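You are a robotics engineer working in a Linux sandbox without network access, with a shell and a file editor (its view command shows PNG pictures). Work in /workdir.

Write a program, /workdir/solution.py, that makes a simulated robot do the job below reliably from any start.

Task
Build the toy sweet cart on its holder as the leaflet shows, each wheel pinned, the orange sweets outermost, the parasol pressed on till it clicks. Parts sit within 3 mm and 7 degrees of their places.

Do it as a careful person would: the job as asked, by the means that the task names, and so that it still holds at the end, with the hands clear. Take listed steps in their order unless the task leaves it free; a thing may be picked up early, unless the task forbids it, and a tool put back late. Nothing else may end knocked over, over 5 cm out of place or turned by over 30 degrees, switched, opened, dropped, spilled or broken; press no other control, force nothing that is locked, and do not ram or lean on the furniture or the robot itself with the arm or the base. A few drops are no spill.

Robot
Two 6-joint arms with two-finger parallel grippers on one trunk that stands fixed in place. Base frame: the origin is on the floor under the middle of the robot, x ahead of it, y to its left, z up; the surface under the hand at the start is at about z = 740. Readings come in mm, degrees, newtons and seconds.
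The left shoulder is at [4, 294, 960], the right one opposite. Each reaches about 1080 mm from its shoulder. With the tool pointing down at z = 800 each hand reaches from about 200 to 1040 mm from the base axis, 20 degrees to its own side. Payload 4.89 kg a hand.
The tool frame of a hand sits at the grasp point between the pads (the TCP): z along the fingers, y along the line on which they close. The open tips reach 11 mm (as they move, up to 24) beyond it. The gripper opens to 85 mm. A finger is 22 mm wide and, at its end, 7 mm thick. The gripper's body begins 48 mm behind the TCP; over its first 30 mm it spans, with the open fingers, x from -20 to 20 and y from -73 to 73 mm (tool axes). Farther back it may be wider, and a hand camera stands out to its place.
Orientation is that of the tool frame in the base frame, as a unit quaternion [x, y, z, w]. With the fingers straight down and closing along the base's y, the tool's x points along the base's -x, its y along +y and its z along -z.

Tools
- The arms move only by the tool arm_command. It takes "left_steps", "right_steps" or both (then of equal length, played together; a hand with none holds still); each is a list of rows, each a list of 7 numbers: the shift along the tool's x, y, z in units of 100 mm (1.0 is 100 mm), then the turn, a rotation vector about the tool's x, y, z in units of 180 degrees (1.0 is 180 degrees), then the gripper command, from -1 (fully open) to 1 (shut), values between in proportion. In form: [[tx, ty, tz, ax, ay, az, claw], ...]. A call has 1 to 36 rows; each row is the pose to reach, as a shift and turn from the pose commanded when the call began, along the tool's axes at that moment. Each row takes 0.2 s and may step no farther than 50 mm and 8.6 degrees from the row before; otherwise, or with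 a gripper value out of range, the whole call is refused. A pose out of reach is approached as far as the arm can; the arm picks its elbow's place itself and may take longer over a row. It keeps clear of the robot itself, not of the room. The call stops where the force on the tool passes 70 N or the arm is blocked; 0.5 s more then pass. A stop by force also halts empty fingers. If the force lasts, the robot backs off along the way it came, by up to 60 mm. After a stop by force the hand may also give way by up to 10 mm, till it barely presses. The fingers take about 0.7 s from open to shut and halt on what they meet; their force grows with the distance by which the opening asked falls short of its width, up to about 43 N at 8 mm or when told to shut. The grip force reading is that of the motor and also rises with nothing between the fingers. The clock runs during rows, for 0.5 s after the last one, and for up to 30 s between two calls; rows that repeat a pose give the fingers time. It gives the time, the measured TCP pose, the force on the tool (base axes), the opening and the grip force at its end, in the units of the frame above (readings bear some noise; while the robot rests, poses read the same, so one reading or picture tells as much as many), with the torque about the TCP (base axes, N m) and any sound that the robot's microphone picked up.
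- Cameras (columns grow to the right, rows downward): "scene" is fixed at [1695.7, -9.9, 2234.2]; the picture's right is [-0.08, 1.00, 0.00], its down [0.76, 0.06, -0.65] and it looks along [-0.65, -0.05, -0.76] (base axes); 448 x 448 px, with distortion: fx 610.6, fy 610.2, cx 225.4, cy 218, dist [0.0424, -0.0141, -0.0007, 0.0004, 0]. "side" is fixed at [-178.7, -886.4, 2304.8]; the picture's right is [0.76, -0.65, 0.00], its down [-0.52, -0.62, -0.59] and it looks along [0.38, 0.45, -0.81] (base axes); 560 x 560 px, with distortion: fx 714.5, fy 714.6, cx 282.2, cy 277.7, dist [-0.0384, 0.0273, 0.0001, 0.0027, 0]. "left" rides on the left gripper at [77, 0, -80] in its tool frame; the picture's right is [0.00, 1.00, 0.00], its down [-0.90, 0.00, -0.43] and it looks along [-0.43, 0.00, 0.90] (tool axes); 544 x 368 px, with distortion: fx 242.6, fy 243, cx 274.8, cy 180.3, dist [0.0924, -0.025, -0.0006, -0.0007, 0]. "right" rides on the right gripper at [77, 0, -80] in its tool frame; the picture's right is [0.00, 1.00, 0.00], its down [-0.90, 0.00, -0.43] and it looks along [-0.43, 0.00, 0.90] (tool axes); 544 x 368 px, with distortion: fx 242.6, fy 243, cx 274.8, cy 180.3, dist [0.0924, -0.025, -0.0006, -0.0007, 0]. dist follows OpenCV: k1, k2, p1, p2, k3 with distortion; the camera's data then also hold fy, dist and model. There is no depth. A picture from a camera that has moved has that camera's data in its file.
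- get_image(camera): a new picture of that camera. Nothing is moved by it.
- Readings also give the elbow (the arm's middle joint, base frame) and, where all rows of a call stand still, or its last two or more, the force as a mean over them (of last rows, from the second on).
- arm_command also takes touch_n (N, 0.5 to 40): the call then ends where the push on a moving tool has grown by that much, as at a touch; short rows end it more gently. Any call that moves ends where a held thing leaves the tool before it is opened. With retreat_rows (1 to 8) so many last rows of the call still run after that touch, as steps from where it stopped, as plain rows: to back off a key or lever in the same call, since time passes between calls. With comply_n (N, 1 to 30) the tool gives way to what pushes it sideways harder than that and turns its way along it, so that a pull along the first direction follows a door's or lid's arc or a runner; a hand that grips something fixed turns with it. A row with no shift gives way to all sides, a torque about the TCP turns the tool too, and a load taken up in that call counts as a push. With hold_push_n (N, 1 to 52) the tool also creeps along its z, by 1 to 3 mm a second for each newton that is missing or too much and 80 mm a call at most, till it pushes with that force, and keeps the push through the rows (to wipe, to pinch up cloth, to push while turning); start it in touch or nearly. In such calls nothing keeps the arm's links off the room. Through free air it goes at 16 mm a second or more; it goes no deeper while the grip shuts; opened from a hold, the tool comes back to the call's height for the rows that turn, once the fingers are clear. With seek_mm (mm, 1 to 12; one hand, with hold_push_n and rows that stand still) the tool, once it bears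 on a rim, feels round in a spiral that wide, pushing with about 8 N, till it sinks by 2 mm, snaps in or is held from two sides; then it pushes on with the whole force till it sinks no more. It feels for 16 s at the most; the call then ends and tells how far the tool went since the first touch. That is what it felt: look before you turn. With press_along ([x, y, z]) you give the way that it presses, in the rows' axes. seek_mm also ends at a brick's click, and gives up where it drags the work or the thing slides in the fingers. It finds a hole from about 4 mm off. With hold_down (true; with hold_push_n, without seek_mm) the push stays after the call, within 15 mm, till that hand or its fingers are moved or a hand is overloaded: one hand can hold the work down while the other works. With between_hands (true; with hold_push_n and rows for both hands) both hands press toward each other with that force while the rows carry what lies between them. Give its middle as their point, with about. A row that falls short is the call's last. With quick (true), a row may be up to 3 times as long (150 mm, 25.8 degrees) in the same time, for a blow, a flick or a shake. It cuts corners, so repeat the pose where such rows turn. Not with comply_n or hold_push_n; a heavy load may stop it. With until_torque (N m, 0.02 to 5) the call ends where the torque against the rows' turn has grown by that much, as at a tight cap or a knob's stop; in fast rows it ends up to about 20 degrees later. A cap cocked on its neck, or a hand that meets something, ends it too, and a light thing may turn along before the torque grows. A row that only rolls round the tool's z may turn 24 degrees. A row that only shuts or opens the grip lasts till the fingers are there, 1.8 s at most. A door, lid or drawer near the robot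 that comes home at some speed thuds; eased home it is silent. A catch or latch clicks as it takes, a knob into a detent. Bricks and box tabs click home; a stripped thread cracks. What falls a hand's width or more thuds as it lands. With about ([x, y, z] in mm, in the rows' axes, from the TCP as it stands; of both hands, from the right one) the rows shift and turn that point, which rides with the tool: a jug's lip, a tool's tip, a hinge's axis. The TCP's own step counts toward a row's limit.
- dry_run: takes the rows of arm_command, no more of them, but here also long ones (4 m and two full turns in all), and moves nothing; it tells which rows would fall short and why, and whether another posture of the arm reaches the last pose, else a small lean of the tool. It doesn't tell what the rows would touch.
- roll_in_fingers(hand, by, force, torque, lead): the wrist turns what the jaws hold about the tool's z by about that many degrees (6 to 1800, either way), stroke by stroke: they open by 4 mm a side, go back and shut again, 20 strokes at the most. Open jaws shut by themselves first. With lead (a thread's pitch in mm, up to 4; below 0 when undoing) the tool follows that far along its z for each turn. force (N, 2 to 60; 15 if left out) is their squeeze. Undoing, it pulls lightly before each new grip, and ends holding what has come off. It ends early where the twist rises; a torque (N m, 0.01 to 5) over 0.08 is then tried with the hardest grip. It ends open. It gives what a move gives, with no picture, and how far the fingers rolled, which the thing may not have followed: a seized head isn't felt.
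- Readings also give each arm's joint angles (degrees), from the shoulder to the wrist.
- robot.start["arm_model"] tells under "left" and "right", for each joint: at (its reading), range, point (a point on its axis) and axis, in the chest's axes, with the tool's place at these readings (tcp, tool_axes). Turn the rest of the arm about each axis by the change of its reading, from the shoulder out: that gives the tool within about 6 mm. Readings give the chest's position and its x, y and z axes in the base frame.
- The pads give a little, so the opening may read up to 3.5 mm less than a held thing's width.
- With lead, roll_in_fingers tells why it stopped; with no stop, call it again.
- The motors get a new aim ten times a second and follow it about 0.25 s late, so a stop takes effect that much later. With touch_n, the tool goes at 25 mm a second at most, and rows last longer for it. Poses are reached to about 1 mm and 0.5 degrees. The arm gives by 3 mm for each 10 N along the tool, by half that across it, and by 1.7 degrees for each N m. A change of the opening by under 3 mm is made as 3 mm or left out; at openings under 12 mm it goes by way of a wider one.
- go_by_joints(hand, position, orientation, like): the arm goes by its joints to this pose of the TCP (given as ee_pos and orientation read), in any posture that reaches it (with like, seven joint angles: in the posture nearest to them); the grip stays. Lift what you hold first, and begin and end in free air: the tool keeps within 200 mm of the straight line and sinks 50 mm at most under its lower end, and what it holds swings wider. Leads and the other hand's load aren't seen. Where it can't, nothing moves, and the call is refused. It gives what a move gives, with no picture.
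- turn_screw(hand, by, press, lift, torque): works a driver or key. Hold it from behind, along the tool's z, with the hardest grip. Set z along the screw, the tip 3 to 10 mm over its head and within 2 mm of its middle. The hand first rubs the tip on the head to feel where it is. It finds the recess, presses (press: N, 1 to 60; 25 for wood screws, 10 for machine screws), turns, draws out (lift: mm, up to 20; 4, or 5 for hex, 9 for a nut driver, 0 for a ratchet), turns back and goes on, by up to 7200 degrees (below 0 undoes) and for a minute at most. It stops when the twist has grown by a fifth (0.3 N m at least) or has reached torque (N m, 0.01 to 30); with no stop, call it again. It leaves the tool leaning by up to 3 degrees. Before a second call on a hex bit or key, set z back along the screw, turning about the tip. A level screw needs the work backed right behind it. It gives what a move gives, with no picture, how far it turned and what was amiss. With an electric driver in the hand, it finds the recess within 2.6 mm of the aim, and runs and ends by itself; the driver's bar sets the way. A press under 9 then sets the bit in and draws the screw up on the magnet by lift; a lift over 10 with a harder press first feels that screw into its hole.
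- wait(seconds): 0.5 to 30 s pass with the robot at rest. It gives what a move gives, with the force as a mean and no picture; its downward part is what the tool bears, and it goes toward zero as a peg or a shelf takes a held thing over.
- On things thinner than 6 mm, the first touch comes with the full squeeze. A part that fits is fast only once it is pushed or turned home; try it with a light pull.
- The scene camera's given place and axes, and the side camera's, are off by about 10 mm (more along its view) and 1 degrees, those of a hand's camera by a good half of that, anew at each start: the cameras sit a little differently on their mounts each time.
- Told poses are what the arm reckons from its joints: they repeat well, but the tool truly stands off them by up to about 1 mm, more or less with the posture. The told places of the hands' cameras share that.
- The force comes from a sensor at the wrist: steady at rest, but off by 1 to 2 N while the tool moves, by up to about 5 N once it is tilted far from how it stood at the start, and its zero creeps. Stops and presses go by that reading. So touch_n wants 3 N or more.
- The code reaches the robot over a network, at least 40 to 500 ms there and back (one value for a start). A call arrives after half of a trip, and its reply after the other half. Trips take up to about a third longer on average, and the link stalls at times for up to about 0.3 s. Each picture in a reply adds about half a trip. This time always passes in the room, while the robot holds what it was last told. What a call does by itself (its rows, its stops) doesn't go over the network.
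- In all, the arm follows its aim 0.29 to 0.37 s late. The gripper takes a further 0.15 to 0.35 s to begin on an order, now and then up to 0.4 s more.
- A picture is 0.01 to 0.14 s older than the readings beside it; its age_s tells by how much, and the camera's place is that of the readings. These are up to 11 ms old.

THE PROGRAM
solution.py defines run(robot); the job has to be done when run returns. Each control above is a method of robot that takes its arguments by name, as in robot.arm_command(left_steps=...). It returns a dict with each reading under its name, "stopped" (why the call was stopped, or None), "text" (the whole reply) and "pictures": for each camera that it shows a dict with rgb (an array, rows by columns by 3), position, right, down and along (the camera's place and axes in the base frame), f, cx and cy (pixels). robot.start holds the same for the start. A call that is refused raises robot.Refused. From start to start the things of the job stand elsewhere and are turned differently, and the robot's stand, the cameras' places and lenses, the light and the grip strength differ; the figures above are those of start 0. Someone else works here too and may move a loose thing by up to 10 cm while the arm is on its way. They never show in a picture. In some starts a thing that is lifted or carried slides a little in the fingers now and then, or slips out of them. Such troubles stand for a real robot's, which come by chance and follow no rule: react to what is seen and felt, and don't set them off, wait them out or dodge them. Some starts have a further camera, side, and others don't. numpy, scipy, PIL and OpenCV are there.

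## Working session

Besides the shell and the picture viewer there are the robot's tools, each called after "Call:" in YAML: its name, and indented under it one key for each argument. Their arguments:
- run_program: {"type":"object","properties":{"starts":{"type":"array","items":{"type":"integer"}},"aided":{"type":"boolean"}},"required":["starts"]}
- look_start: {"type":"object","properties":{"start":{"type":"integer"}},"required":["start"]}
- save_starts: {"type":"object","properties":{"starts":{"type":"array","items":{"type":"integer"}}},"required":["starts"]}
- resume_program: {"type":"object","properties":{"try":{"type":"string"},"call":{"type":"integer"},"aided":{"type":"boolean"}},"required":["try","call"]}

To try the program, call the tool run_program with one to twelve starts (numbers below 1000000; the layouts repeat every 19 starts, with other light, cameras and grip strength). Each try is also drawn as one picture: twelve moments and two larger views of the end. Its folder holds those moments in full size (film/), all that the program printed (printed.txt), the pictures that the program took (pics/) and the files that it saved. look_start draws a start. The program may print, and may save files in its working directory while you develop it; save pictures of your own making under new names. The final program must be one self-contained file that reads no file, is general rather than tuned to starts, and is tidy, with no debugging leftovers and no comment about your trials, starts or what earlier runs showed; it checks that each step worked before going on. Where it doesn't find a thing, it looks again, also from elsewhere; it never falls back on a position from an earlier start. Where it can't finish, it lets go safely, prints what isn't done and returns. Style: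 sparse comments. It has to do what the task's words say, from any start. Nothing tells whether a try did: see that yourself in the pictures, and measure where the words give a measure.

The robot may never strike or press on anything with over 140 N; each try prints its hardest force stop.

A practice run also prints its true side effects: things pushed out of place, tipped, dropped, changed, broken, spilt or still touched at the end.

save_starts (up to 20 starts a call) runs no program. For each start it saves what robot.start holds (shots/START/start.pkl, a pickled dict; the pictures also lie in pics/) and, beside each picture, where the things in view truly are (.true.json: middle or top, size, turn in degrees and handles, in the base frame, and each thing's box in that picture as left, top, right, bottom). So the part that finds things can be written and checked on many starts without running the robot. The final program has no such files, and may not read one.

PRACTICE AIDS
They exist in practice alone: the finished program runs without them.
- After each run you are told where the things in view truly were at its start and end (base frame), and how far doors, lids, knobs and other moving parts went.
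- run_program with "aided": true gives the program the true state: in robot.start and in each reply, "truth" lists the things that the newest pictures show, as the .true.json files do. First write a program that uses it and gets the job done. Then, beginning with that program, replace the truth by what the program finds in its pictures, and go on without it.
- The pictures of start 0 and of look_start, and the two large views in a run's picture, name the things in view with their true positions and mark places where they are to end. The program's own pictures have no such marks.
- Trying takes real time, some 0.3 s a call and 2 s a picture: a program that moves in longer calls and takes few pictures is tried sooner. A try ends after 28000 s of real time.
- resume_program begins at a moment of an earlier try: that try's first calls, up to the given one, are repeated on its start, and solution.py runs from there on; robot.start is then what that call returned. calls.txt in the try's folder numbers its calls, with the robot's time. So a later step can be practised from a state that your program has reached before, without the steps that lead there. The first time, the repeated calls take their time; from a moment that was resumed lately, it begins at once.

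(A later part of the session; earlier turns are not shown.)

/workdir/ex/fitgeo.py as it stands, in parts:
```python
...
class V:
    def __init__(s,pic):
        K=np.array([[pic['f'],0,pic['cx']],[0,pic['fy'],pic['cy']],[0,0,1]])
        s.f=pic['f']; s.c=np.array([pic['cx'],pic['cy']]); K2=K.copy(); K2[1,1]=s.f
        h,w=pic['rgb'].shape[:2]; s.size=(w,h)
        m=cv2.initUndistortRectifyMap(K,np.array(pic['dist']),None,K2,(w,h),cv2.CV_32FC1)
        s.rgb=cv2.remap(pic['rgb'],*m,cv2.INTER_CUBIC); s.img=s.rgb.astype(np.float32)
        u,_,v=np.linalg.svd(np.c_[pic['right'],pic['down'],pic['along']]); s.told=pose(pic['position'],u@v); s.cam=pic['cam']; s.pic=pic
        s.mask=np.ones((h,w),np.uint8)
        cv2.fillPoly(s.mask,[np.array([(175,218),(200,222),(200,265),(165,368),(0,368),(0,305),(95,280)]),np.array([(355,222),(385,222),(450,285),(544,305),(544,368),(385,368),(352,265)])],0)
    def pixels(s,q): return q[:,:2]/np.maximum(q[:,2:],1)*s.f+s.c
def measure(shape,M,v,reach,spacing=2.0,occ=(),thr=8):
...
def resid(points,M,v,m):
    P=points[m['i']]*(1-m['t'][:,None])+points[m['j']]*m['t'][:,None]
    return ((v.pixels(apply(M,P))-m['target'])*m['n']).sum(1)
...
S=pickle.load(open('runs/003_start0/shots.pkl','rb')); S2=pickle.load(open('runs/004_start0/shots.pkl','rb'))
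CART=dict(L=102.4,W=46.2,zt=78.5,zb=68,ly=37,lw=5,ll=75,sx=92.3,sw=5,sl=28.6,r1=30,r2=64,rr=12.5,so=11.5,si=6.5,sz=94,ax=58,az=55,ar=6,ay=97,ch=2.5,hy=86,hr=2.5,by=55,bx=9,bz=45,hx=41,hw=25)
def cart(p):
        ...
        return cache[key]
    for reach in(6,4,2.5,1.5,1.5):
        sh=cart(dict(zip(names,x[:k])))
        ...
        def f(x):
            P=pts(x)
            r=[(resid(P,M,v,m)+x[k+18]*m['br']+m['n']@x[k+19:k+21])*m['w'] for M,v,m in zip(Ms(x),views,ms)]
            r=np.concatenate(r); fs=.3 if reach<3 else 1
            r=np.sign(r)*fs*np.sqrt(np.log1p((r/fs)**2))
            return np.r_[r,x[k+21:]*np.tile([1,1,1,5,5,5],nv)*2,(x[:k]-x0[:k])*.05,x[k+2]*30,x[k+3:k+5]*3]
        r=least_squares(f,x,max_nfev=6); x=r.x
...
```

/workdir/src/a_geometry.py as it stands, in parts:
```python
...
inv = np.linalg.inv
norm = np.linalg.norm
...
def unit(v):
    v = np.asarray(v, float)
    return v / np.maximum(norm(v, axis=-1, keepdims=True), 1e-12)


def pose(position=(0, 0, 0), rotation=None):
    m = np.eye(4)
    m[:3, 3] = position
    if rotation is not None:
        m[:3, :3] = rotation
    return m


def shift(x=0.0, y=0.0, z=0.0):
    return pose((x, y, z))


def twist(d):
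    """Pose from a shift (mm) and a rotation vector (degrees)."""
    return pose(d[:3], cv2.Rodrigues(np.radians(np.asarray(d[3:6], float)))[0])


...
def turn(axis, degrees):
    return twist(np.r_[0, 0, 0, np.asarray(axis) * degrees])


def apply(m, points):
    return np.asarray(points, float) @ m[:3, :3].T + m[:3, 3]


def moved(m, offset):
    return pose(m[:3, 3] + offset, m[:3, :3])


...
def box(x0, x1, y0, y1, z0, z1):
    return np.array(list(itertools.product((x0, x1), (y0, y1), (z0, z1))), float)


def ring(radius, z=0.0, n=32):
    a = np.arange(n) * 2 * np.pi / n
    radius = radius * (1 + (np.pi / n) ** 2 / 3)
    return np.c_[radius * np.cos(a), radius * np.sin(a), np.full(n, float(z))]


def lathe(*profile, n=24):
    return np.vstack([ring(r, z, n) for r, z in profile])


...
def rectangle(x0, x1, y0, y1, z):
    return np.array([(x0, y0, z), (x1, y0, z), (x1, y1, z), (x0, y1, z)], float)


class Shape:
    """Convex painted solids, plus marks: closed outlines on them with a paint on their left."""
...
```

View /workdir/v/a.png

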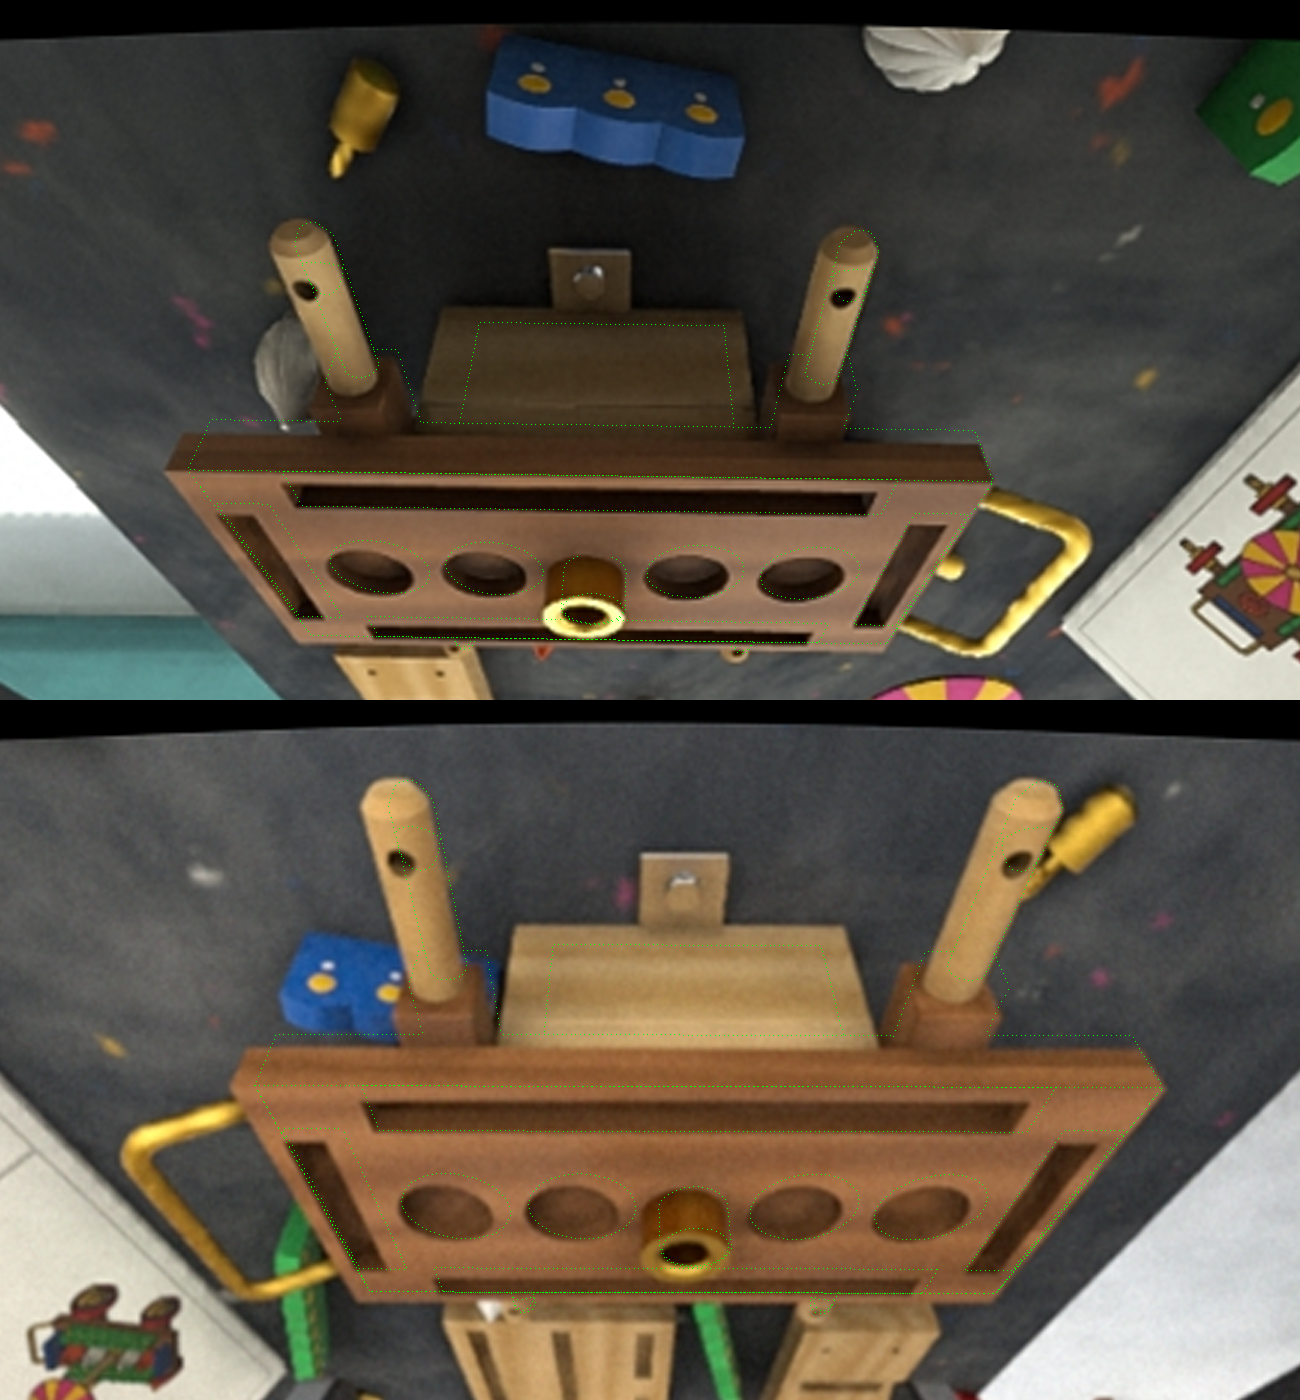

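```bash
cd /workdir; python3 - <<'E'
s=open('ex/fitgeo.py').read()
s=s.replace("x[k+2]*30,x[k+3:k+5]*3]","x[k+2]*30,x[k+3:k+5]*3,x[k+18:k+21]*(300 if reach>1.3 else 15)]")
s=s.replace("for reach in(6,4,2.5,1.5,1.5):","for reach in(6,4,2.5,1.5,1.5,1.5,1.25,1.25):")
s=s.replace("s.mask=np.ones((h,w),np.uint8)","s.mask=cv2.erode(cv2.remap(np.ones((h,w),np.uint8),*m,cv2.INTER_NEAREST),np.ones((9,9)))")
s=s.replace("hx=41,hw=25","hx=46,hw=30").replace("by=55","by=56").replace("az=55","az=56")
open('ex/fitgeo.py','w').write(s)
E
time python3 ex/fitgeo.py
```

```text
6 22311 0.156746035690753
4 22219 0.114602459059854
2.5 22176 0.09302101817310493
1.5 21999 0.08897081277716744
1.5 21991 0.08917723513957038
1.5 21993 0.08896861368541438
1.25 21899 0.10090923785247628
1.25 21950 0.10045783445935783
{'L': 102.13, 'W': 46.09, 'zt': 78.85, 'zb': 65.87, 'ly': 37.01, 'lw': 5.09, 'll': 74.78, 'sx': 92.1, 'sw': 5.13, 'sl': 28.66, 'r1': 30.0, 'r2': 64.02, 'rr': 12.64, 'so': 11.44, 'si': 7.39, 'sz': 92.95, 'ax': 58.03, 'az': 54.97, 'ar': 5.97, 'ay': 96.11, 'ch': 1.99, 'hy': 85.53, 'hr': 2.46, 'by': 54.83, 'bx': 8.66, 'bz': 46.01, 'hx': 47.8, 'hw': 35.77}
cart [575.04 -70.66   0.    -0.04   0.02  -0.03] L [-2.37 -7.03 -7.55 -0.39 -0.05 -0.75] R [ 0.91  1.14 -4.08  0.19 -0.28 -0.21] bias,c [ 0.09 -0.02 -0.01]
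[[ 0.19  0.12 -0.17 -0.01  0.04 -0.03]
 [-0.01 -0.02  0.02 -0.   -0.02  0.03]
 [ 0.03  0.2  -0.02 -0.02  0.01  0.01]
 [-0.14  0.06  0.07 -0.01 -0.03  0.02]
 [-0.08  0.06  0.04 -0.01 -0.02  0.  ]
 [ 0.06 -0.04  0.07  0.02 -0.02 -0.  ]
 [-0.02  0.03  0.2   0.01  0.01 -0.  ]
 [ 0.12 -0.08 -0.08 -0.01 -0.   -0.02]
 [ 0.1  -0.14  0.05  0.04 -0.01 -0.02]
 [-0.06 -0.13 -0.    0.    0.01 -0.  ]
 [-0.18 -0.07 -0.18 -0.01  0.03  0.01]
 [-0.18  0.2   0.34 -0.04 -0.02  0.01]
 [-0.11 -0.29 -0.24 -0.01  0.01 -0.02]
 [-0.   -0.01 -0.06  0.    0.    0.01]
 [ 0.3   0.09 -0.04  0.05  0.01 -0.  ]]
real	0m26.853s
user	0m38.830s
sys	0m0.544s
```

View /workdir/v/a.png

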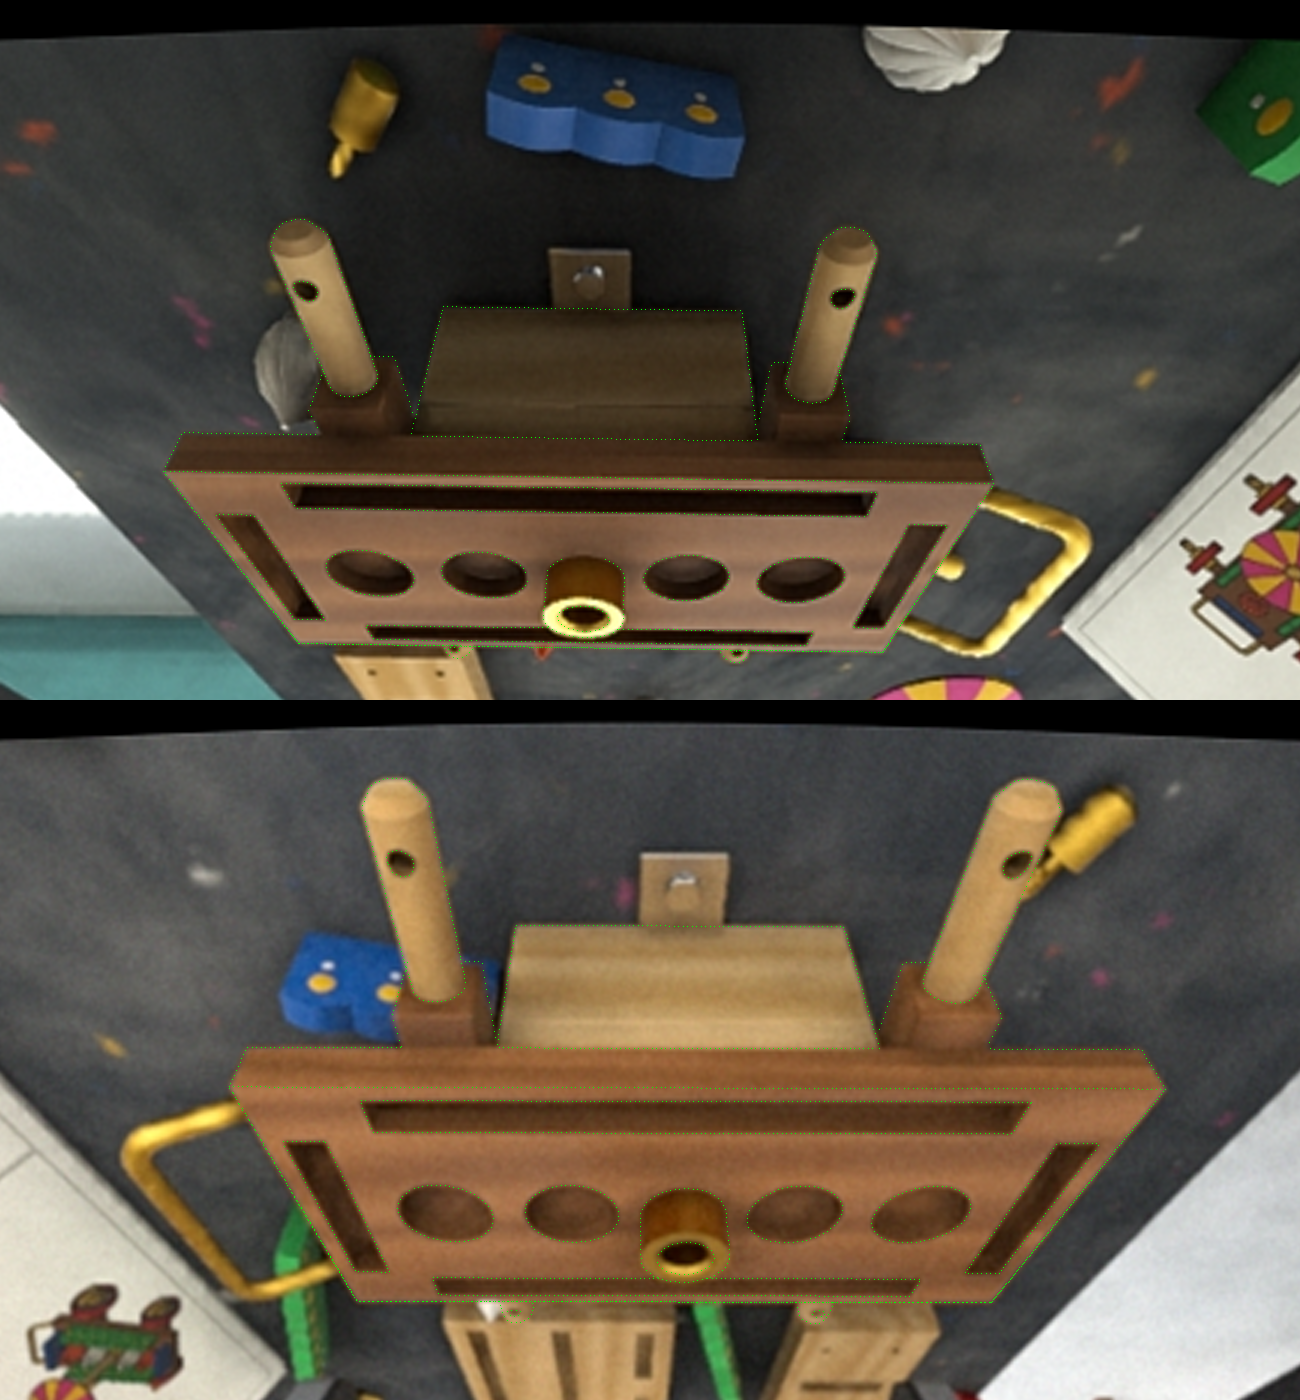

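```bash
cd /workdir; cat > ex/fitparts.py <<'E'
import sys; sys.path.insert(0,'ex')
from fitgeo import *
cal=pickle.load(open('ex/cal0.pkl','rb'))
ALL=[V(s) for s in S+S2 if 'other' not in s and 'opening' not in s and s['tag']!='grip']
for v in ALL: v.pose=v.told@twist(cal[v.cam])
CS=cart(cal['p']); CP=shift(0,0,740)@twist(cal['cart'])
def fitshape(name,build,p,base,free,maxd=260,reaches=(5,3,2,1.5,1.5),nshow=5,zoom=None,prior=.1,views=None):
    names=list(p); k=len(names); x=np.r_[list(p.values()),np.zeros(len(free))]; x0=x.copy()
    def P(x):
        d=np.zeros(6); d[free]=x[k:]; return moved(twist(np.r_[0,0,0,d[3:]])@pose((0,0,0),base[:3,:3]),base[:3,3]+d[:3])
    mk=lambda x: build(type('P',(),dict(zip(names,x[:k]))))
    sh=mk(x); vs=[]
    for v in views or ALL:
        q=apply(inv(v.pose)@base,sh.middle); uv=v.pixels(q[None])[0]
        if q[2]>40 and norm(q)<maxd and (uv>20).all() and (uv<np.array(v.size)-20).all() and v.mask[int(uv[1]),int(uv[0])]: vs.append(v)
    for reach in reaches:
        sh=mk(x); ms=[measure(sh,inv(v.pose)@P(x),v,reach,1.5,occ=[(CS,inv(v.pose)@CP)]) for v in vs]
        def f(x):
            pts=mk(x).points; Px=P(x)
            r=np.concatenate([resid(pts,inv(v.pose)@Px,v,m)*m['w'] for v,m in zip(vs,ms) if m]); fs=.5 if reach<3 else 1.5
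            return np.r_[np.sign(r)*fs*np.sqrt(np.log1p((r/fs)**2)),(x[:k]-x0[:k])*prior]
        r=least_squares(f,x,max_nfev=6); x=r.x
    print(name,len(vs),'med',np.median(abs(r.fun)).round(2),{n:round(float(a),2) for n,a in zip(names,x)},P(x)[:3,3],x[k:])
    sh=mk(x); out=[]
    vs.sort(key=lambda v:norm(v.pose[:3,3]-base[:3,3]))
    for v in (vs*5)[:nshow]:
        M=inv(v.pose)@P(x); uv=v.pixels(apply(M,sh.points)); c=(uv.min(0)+uv.max(0))/2; w=np.ptp(uv,axis=0).max()*.6+3; sc=150/w
        A=np.array([[sc,0,150-c[0]*sc],[0,sc,150-c[1]*sc]]); im=cv2.warpAffine(v.rgb,A,(300,300),flags=cv2.INTER_CUBIC)
        m=measure(sh,M,v,1,4/sc,thr=-1)
        if m:
            for q in m['uv']@A[:,:2].T+A[:,2]:
                if (q>0).all() and (q<299).all(): im[int(q[1]+.5),int(q[0]+.5)]=(0,255,255)
        out.append(im)
    return np.hstack(out)
def wheel(g): return Shape([(lathe((g.R,-g.w),(g.R,g.w),n=40),1),(lathe((g.r,-g.h),(g.r,g.h)),2)],[(ring(g.b,g.h)[::-1],2),(ring(g.b,-g.h),2),(ring(g.ri,g.w)[::-1],1),(ring(g.ri,-g.w),1)])
def pin(g): return Shape([(lathe((g.R,0),(g.R,g.H)),1),(lathe((g.rt,-g.L),(g.r,-g.L+g.c),(g.r,0)),1)])
def board(n):
    def f(g):
        so=[]; p=2*g.L/n
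        for i in range(n):
            u=np.linspace(-1,1,7); prof=np.r_[np.c_[-g.L+p*(i+.5)+u*p/2,g.H-(g.H-g.V)*u**2],[[-g.L+p*i,0],[-g.L+p*(i+1),0]]]
            so.append((np.vstack([np.c_[prof[:,0],np.full(9,s*g.T),prof[:,1]] for s in(-1,1)]),1))
        mk=[(apply(shift(-g.L+p*(i+.5),s*g.T,g.dz)@turn(X,-90*s),ring(g.dr,0,16)),2) for i in range(n) for s in(-1,1)]
        return Shape(so,mk)
    return f
def sweet(g): return Shape([(lathe((g.rb,0),(g.rb,g.hb)),1),(lathe((g.r0,g.hb),(g.r1,g.hb+4),(g.r2,16),(g.r3,21),(g.r4,28),(g.r5,35),(1,g.H)),2)])
def parasol(g): return Shape([(lathe((g.R,0),(g.R,1),(g.rc,g.hc),n=48),1),(lathe((g.rk,g.hc),(g.rk,g.hk),(g.rt,g.H)),2)])
def pole(g): return Shape([(box(-g.B,g.B,-g.B,g.B,0,g.hb),1),(lathe((g.r,g.hb),(g.r,g.h)),2),(lathe((g.rs,g.h),(g.rs,g.H-2),(g.rs-1,g.H)),2)])
def rack(g): return Shape([(box(-g.a,g.a,-g.b,g.b,0,g.h),1)],[(rectangle(-g.a,g.a,-g.b,g.b,g.h),1)])
if __name__=='__main__':
    rows=[]
    rows.append(fitshape('wheel',wheel,dict(R=28,w=6,r=11,h=11,b=7,ri=24),shift(718,-514,768)@turn(Z,9)@turn(Y,90),[0,1,2,5]))
    rows.append(fitshape('pin',pin,dict(R=6,H=17,L=15,r=2.2,rt=.8,c=4),shift(729,-166,746)@turn(Z,-30)@turn(Y,90)@turn(X,0)@shift(0,0,-1),[0,1,2,5],maxd=220))
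    rows.append(fitshape('long',board(8),dict(L=74,H=31.5,V=28,T=4.4,dz=20,dr=3.5),shift(752,97,740)@turn(Z,-106),[0,1,5]))
    rows.append(fitshape('short',board(3),dict(L=28,H=31.5,V=28,T=4.4,dz=20,dr=3.5),shift(583,33,740)@turn(Z,171),[0,1,5]))
    rows.append(fitshape('sweet',sweet,dict(rb=12,hb=7,r0=11,r1=14,r2=15,r3=14,r4=10,r5=5,H=43),shift(603,-354,740),[0,1]))
    cv2.imwrite('v/a.png',np.vstack(rows)[...,::-1])
E
time python3 ex/fitparts.py
```

```text
wheel 6 med 0.3 {'R': 27.75, 'w': 5.78, 'r': 10.99, 'h': 11.33, 'b': 7.94, 'ri': 23.02} [ 718.57 -514.12  767.93] [ 0.57 -0.12 -0.07  0.17]
pin 3 med 0.25 {'R': 5.59, 'H': 16.44, 'L': 14.2, 'r': 1.03, 'rt': -0.39, 'c': 4.89} [ 727.17 -164.91  745.71] [-0.96  0.59 -0.29  2.54]
long 3 med 0.1 {'L': 74.03, 'H': 32.22, 'V': 29.19, 'T': 4.53, 'dz': 22.19, 'dr': 3.55} [752.49  96.03 740.  ] [ 0.49 -0.97 -0.28]
short 4 med 0.1 {'L': 28.06, 'H': 32.32, 'V': 29.29, 'T': 4.49, 'dz': 22.07, 'dr': 3.59} [583.43  32.78 740.  ] [ 0.43 -0.22  0.15]
sweet 4 med 0.3 {'rb': 11.53, 'hb': 7.13, 'r0': 11.64, 'r1': 14.35, 'r2': 15.09, 'r3': 14.4, 'r4': 11.35, 'r5': 5.0, 'H': 42.42} [ 602.56 -354.06  740.  ] [-0.44 -0.06]
real	0m3.210s
user	0m4.625s
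sys	0m0.234s
```

View /workdir/v/a.png

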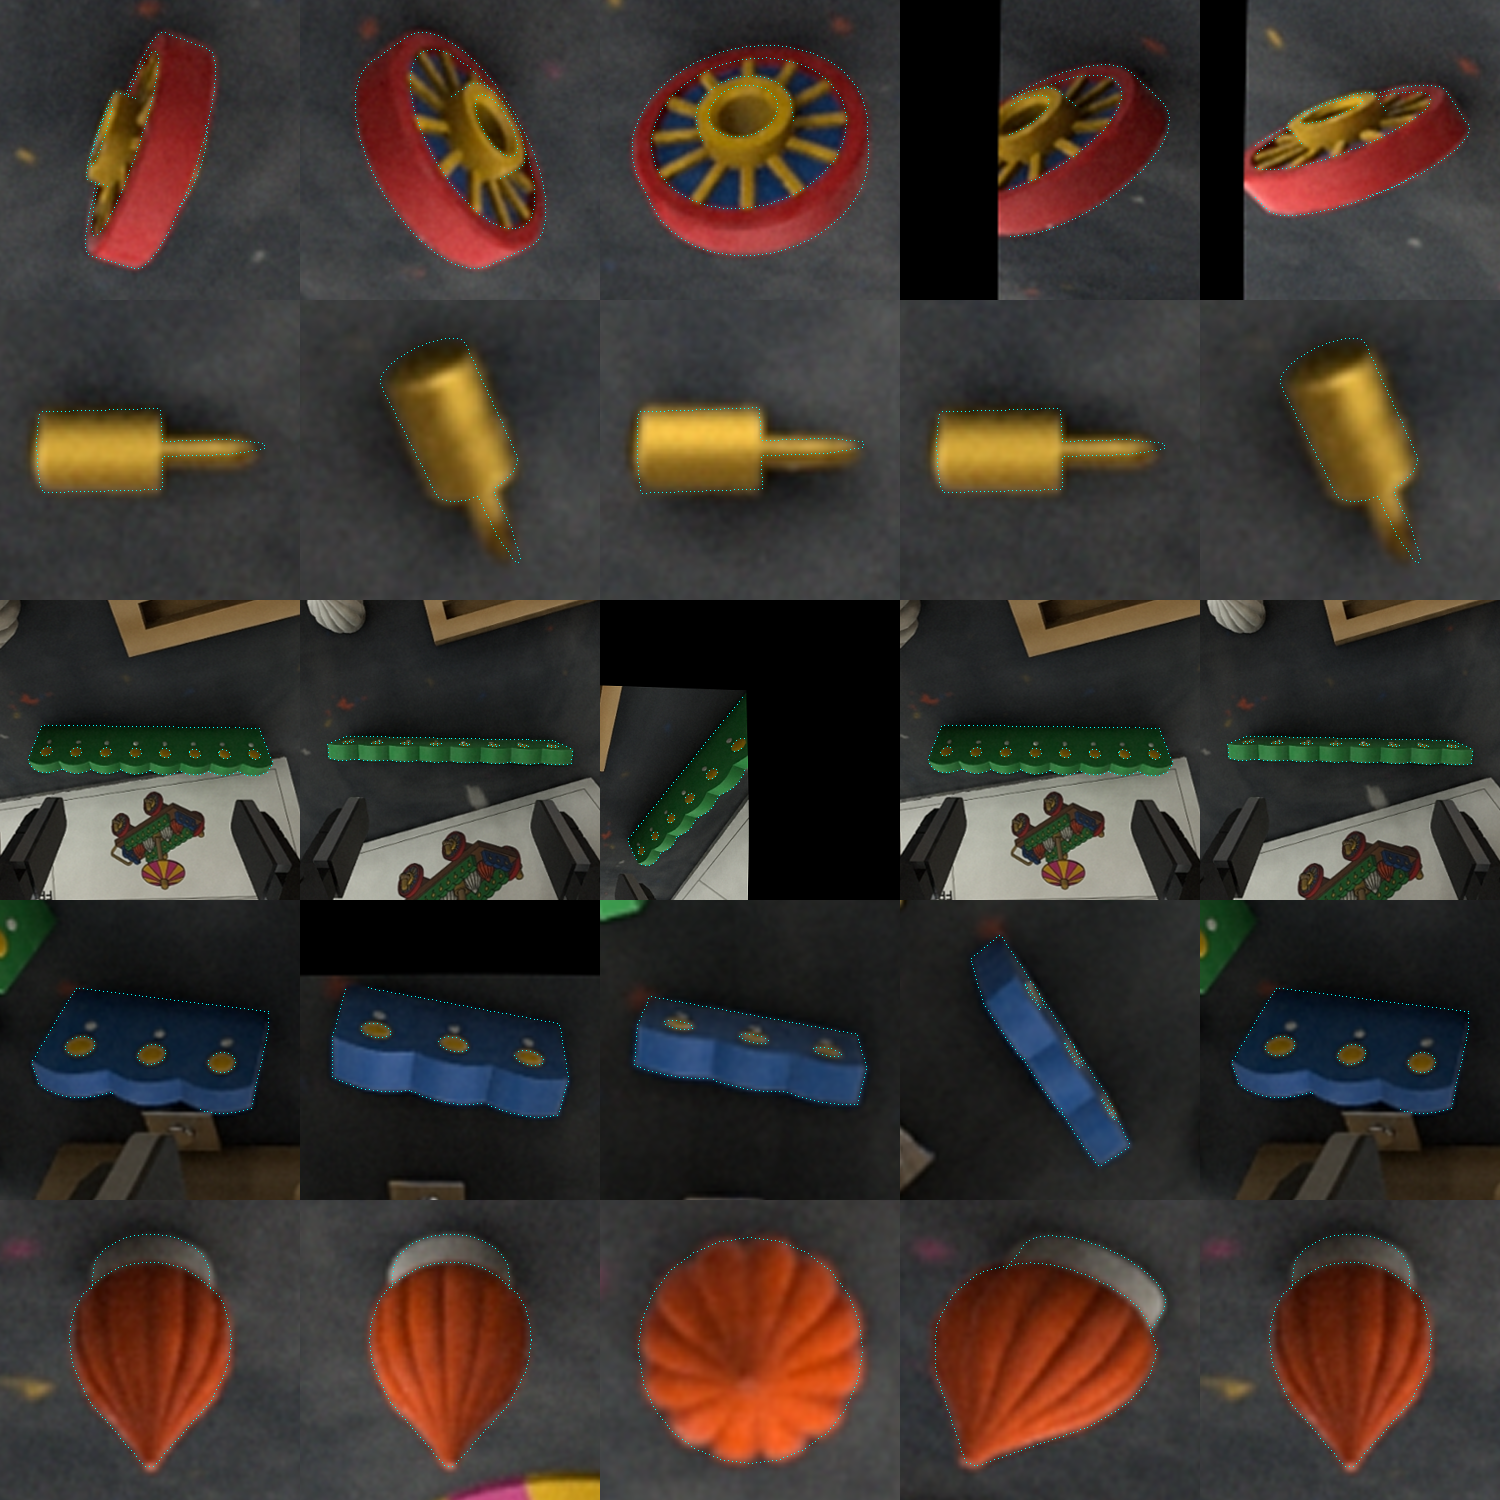

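```bash
cd /workdir; cat > ex/fit2.py <<'E'
import sys; sys.path.insert(0,'ex')
from fitparts import *
def ray(s,u,v):
    w=V(s); n=cv2.undistortPoints(np.array([[[u,v]]],float),np.array([[s['f'],0,s['cx']],[0,s['fy'],s['cy']],[0,0,1]]),np.array(s['dist']))[0,0]
    M=w.told@twist(cal[s['cam']]); return M[:3,3],unit(M[:3,:3]@np.r_[n,1])
def onz(s,u,v,z): o,d=ray(s,u,v); return o+d*(z-o[2])/d[2]
def tri(*obs):
    A=0;b=0
    for s,u,v in obs:
        o,d=ray(s,u,v); P=np.eye(3)-np.outer(d,d); A=A+P; b=b+P@o
    return np.linalg.solve(A,b)
if __name__=='__main__':
  print('parasol top',tri((S[23],451/1.6,(1522-1176)/1.6),(S[24],(1322-870)/1.6,(1541-1176)/1.6),(S2[23],405/1.6,(826-588)/1.6),(S2[26],(1362-870)/1.6,(1022-588)/1.6)))
  print('pole top',tri((S[21],454/1.6,(970-588)/1.6),(S[22],(1340-870)/1.6,(958-588)/1.6)))
  for n,a,b in (('blk',(398,796),(1385,814)),('blk2',(417,882),(1382,742)),('blk3',(497,870),(1273,757)),('blk4',(491,785),(1296,826))):
    print(n,onz(S[21],a[0]/1.6,(a[1]-588)/1.6,766),onz(S[22],(b[0]-870)/1.6,(b[1]-588)/1.6,766))
  for z in(755,760,765):
    print(z,'rackL',[onz(S[0],u/3,v/3,z)[:2] for u,v in((962,72),(1312,65),(1265,245),(950,248))],'\n big',[onz(S[0],u/3,v/3,z)[:2] for u,v in((940,383),(1273,383),(1216,589),(922,585))])
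  print('leaflet foot',onz(S2[29],146/1.6,(1436-1176)/1.6,742),onz(S2[32],(1543-870)/1.6,(1494-1176)/1.6,742), onz(S[5],(1090-924)/1.7,(830-625)/1.7,742),onz(S[5],(1718-924)/1.7,(812-625)/1.7,742))
  print('leaflet top',tri((S[2],(1068-924)/1.7,521/1.7),(S[1],14/1.7,522/1.7)),tri((S[2],(1758-924)/1.7,534/1.7),(S[1],692/1.7,522/1.7)))
  print('leaflet bot',tri((S[2],(1024-924)/1.7,14/1.7),(S[3],250/1.7,(650-625)/1.7)))
E
python3 ex/fit2.py
```

```text
parasol top [ 774.51 -337.29  778.87]
pole top [ 494.44 -482.77  867.79]
blk [ 461.87 -514.54  766.  ] [ 527.74 -508.27  766.  ]
blk2 [ 529.19 -505.26  766.  ] [ 517.01 -452.06  766.  ]
blk3 [ 517.83 -449.51  766.  ] [ 461.38 -461.41  766.  ]
blk4 [ 454.37 -459.6   766.  ] [ 471.14 -520.32  766.  ]
755 rackL [array([431.44, 102.61]), array([431.18, 248.1 ]), array([499.53, 249.58]), array([499.51, 104.13])] 
 big [array([563.36, 104.93]), array([563.5 , 271.93]), array([683.06, 273.51]), array([683.37, 104.05])]
760 rackL [array([431.97, 101.87]), array([431.72, 245.44]), array([499.16, 246.9 ]), array([499.14, 103.37])] 
 big [array([562.15, 104.16]), array([562.29, 268.95]), array([680.27, 270.51]), array([680.57, 103.29])]
765 rackL [array([432.5 , 101.13]), array([432.25, 242.78]), array([498.79, 244.22]), array([498.78, 102.61])] 
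 big [array([560.94, 103.39]), array([561.08, 265.97]), array([677.48, 267.51]), array([677.78, 102.53])]
leaflet foot [ 822.86 -231.54  742.  ] [807.24 190.52 742.  ] [ 821.79 -232.69  742.  ] [803.59 191.82 742.  ]
leaflet top [ 972.33 -226.02 1004.83] [ 950.08  193.97 1003.81]
leaflet bot [ 819.3  -228.97  747.55]
```

```bash
cd /workdir; cat > ex/fit3.py <<'E'
import sys; sys.path.insert(0,'ex')
from fit2 import *
rows=[]
rows.append(fitshape('parasol',parasol,dict(R=45,rc=7,hc=19,rk=6,hk=34,rt=2,H=39),shift(774.5,-337.3,740),[0,1]))
rows.append(fitshape('pole',pole,dict(B=30,hb=24,r=6,h=116,rs=4,H=128),shift(494.4,-483,740)@turn(Z,10),[0,1,5],maxd=300,reaches=(6,4,3,2,2,1.5,1.5)))
rows.append(fitshape('rackL',rack,dict(a=33,b=70,h=25),shift(465.5,172,740),[0,1,5],maxd=400,reaches=(6,4,3,2,2,1.5,1.5)))
rows.append(fitshape('big',rack,dict(a=60,b=83,h=18),shift(621.5,187,740),[0,1,5],maxd=400,reaches=(6,4,3,2,2,1.5,1.5)))
cv2.imwrite('v/a.png',np.vstack(rows)[...,::-1])
E
python3 ex/fit3.py
```

```text
parasol 5 med 0.33 {'R': 44.43, 'rc': 7.0, 'hc': 13.74, 'rk': 6.39, 'hk': 33.86, 'rt': -5.63, 'H': 40.72} [ 774.55 -337.33  740.  ] [ 0.05 -0.03]
pole 2 med 0.25 {'B': 28.18, 'hb': 28.85, 'r': 6.08, 'h': 119.16, 'rs': 3.16, 'H': 127.41} [ 493.87 -482.77  740.  ] [-0.53  0.23  1.06]
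rackL 4 med 0.18 {'a': 34.03, 'b': 72.04, 'h': 22.93} [464.68 174.38 740.  ] [-0.82  2.38  0.  ]
big 7 med 0.15 {'a': 60.26, 'b': 85.06, 'h': 16.2} [624.97 189.32 740.  ] [ 3.47  2.32 -0.02]
```

View /workdir/v/a.png

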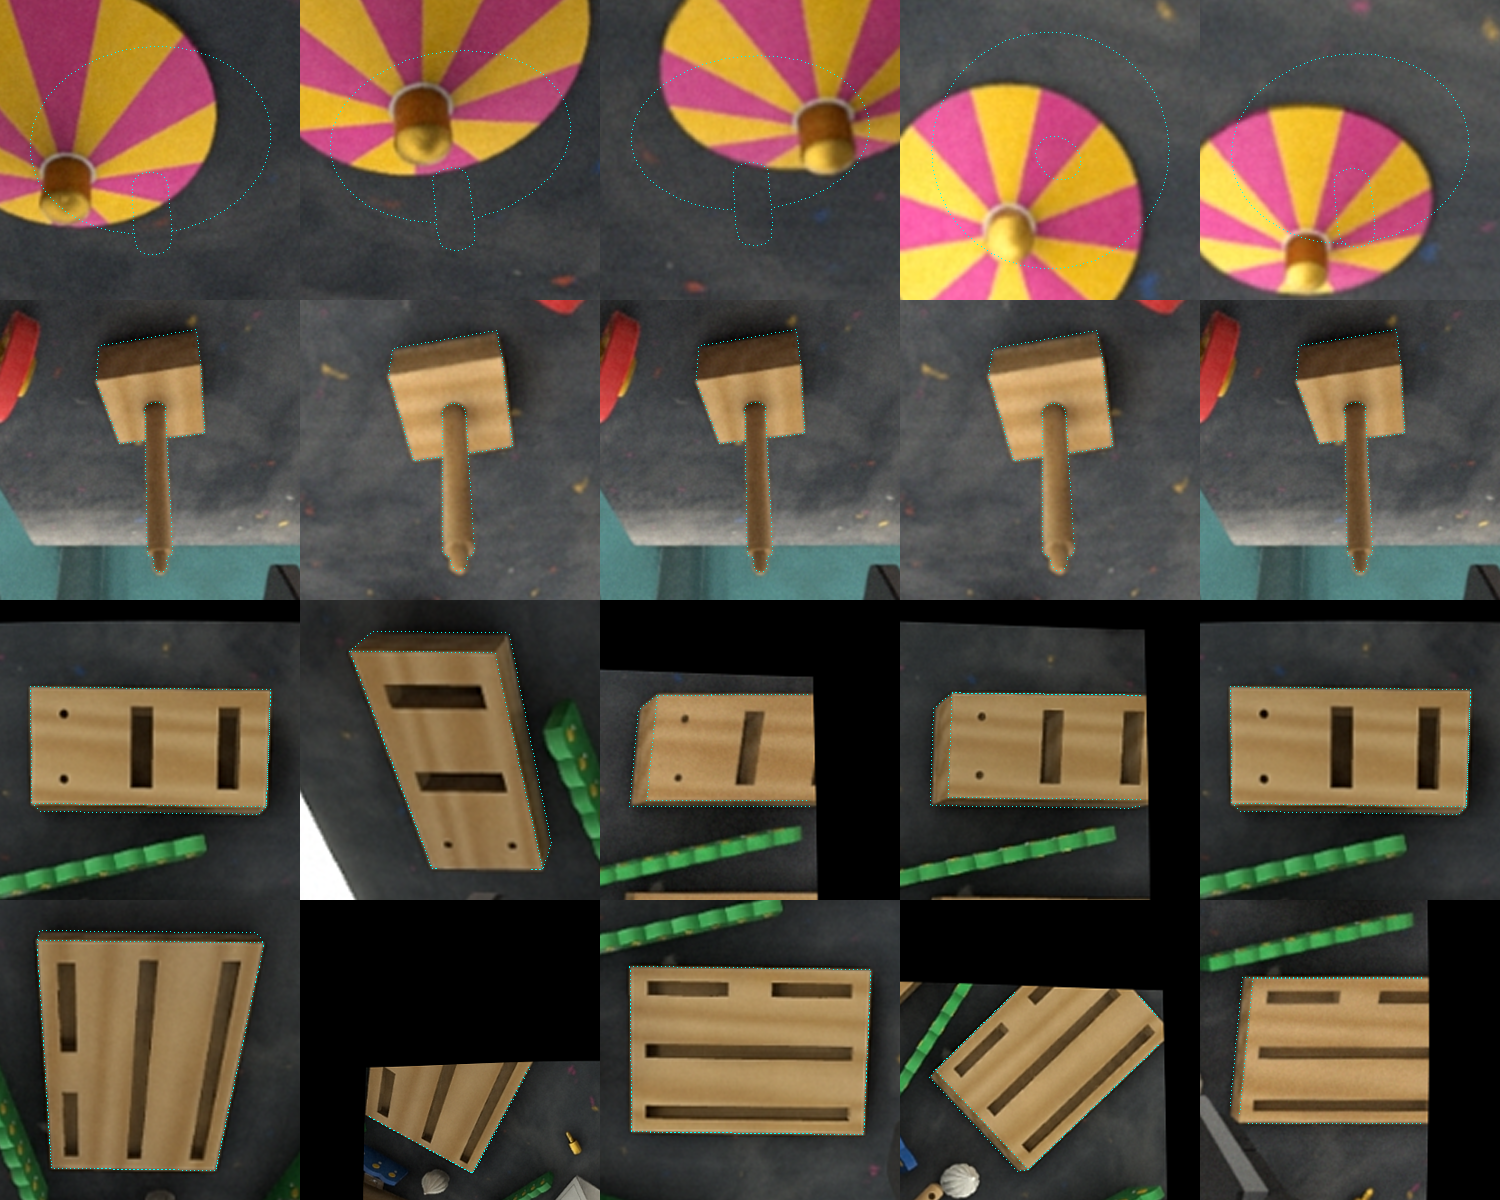

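```bash
cd /workdir; cat > ex/fit4.py <<'E'
import sys; sys.path.insert(0,'ex')
from fit2 import *
for nm,SS in(('run3',S),('run4',S2)):
  for i,s in enumerate(SS):
    hsv=cv2.cvtColor(s['rgb'],cv2.COLOR_RGB2HSV); m=((hsv[...,0]>155)&(hsv[...,0]<172)&(hsv[...,1]>100)&(hsv[...,2]>70)).astype(np.uint8)
    m=cv2.morphologyEx(m,cv2.MORPH_OPEN,np.ones((3,3)))
    if m.sum()>350:
        yy,xx=np.nonzero(m); P=np.array([onz(s,x,y,748) for x,y in zip(xx[::9],yy[::9])]); print(nm,i,s['tag'],m.sum(),np.median(P,0))
E
python3 ex/fit4.py
```

```text
run3 0 a 486 [ 778.26 -338.06  748.  ]
run3 3 leaflet 755 [ 834.79 -334.4   748.  ]
run3 5 leaflet2 575 [ 804.33 -312.35  748.  ]
run3 6 leaflet2 2391 [ 792.73 -338.08  748.  ]
run3 7 cart 855 [ 766.69 -368.14  748.  ]
run3 8 cart 794 [ 773.04 -313.5   748.  ]
run3 16 cart 396 [ 768.5  -333.52  748.  ]
run3 17 cart 674 [ 765.3  -347.14  748.  ]
run3 23 parasol 2188 [ 785.17 -345.63  748.  ]
run3 24 parasol 3529 [ 799.34 -361.86  748.  ]
run4 20 wheel 2075 [ 771.98 -370.17  748.  ]
run4 21 wheel 1887 [ 797.79 -393.98  748.  ]
run4 23 parasol 7024 [ 745.97 -302.9   748.  ]
run4 24 parasol 8647 [ 722.66 -301.68  748.  ]
run4 25 parasol 4304 [ 713.62 -327.78  748.  ]
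run4 26 sweet 845 [ 700.74 -330.22  748.  ]
run4 27 sweet 5729 [ 707.19 -308.11  748.  ]
run4 28 sweet 7694 [ 727.64 -311.72  748.  ]
run4 29 pin 2842 [ 765.35 -277.84  748.  ]
run4 30 pin 1253 [ 742.7  -271.33  748.  ]
run4 31 pin 3181 [ 726.85 -278.06  748.  ]
```

```bash
cd /workdir; cat > ex/fit3.py <<'E'
import sys; sys.path.insert(0,'ex')
from fit2 import *
rows=[]
t=tri((S2[23],405/1.6,(826-588)/1.6),(S2[26],(1362-870)/1.6,(1022-588)/1.6)); print(t)
vs=[v for v in ALL if any(v.pic is s for s in S2[23:])]
def parasol(g): return Shape([(lathe((g.R,g.z0),(g.R,g.z0+1),(g.rc,g.hc),n=48),1),(lathe((g.rk,g.hc),(g.rk,g.hk),(2,g.H)),2)],[(ring(g.rc,g.hc)[::-1],1)])
rows.append(fitshape('parasol',parasol,dict(R=45,z0=2,rc=8.5,hc=21,rk=6,hk=35,H=40),shift(t[0],t[1],740),[0,1],views=vs,reaches=(7,5,3,2,1.5,1.5)))
# gripper overlays
def tcp_views():
    out=[]
    for i in (3,7,11,14,17,18):
        s=S2[i]; v=V(s); M=v.told@twist(cal['right']); p,q,o=s['other']; Tt=pose(p,Rotation.from_quat(q).as_matrix())
        side=i>=14
        a,b=np.meshgrid(np.arange(-110,110,.45),np.arange(-170,40,.45)[::-1])
        off=(0 if not side else 0)
        P=np.stack([a,0*a+off,b] if side else [0*a-12,a,b],-1).reshape(-1,3)
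        uv=v.pixels(apply(inv(M)@Tt,P)).reshape(a.shape+(2,)).astype(np.float32)
        im=cv2.remap(v.rgb,uv[...,0],uv[...,1],cv2.INTER_CUBIC); im=(255*(im/255.)**.5).astype(np.uint8)
        for x in range(-100,110,10):
            for z in range(-160,40,10): 
                im[int((40-z)/.45)-1:int((40-z)/.45)+1,int((x+110)/.45)-1:int((x+110)/.45)+1]=(255,0,0) if x%50==0 or z%50==0 else (0,255,255)
        print(i,o,(inv(Tt)@M)[:3,3]); out.append(im)
    return np.vstack([np.hstack(out[:3]),np.hstack(out[3:])])
g=tcp_views(); r=cv2.resize(rows[0],(g.shape[1],293))
cv2.imwrite('v/a.png',np.vstack([r,g])[...,::-1])
E
python3 ex/fit3.py
```

```text
[ 747.18 -318.93  777.88]
parasol 4 med 0.36 {'R': 44.1, 'z0': -0.07, 'rc': 7.21, 'hc': 27.08, 'rk': 7.23, 'hk': 34.28, 'H': 38.97} [ 746.79 -319.19  740.  ] [-0.39 -0.25]
3 85.0 [190.64   1.76 -56.4 ]
7 29.2 [190.84   1.76 -56.3 ]
11 0.0 [190.74   1.76 -56.3 ]Traceback (most recent call last):
  File "/workdir/ex/fit3.py", line 24, in <module>
    g=tcp_views(); r=cv2.resize(rows[0],(g.shape[1],293))
  File "/workdir/ex/fit3.py", line 12, in tcp_views
    s=S2[i]; v=V(s); M=v.told@twist(cal['right']); p,q,o=s['other']; Tt=pose(p,Rotation.from_quat(q).as_matrix())
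                                                         ~^^^^^^^^^
KeyError: 'other'
```

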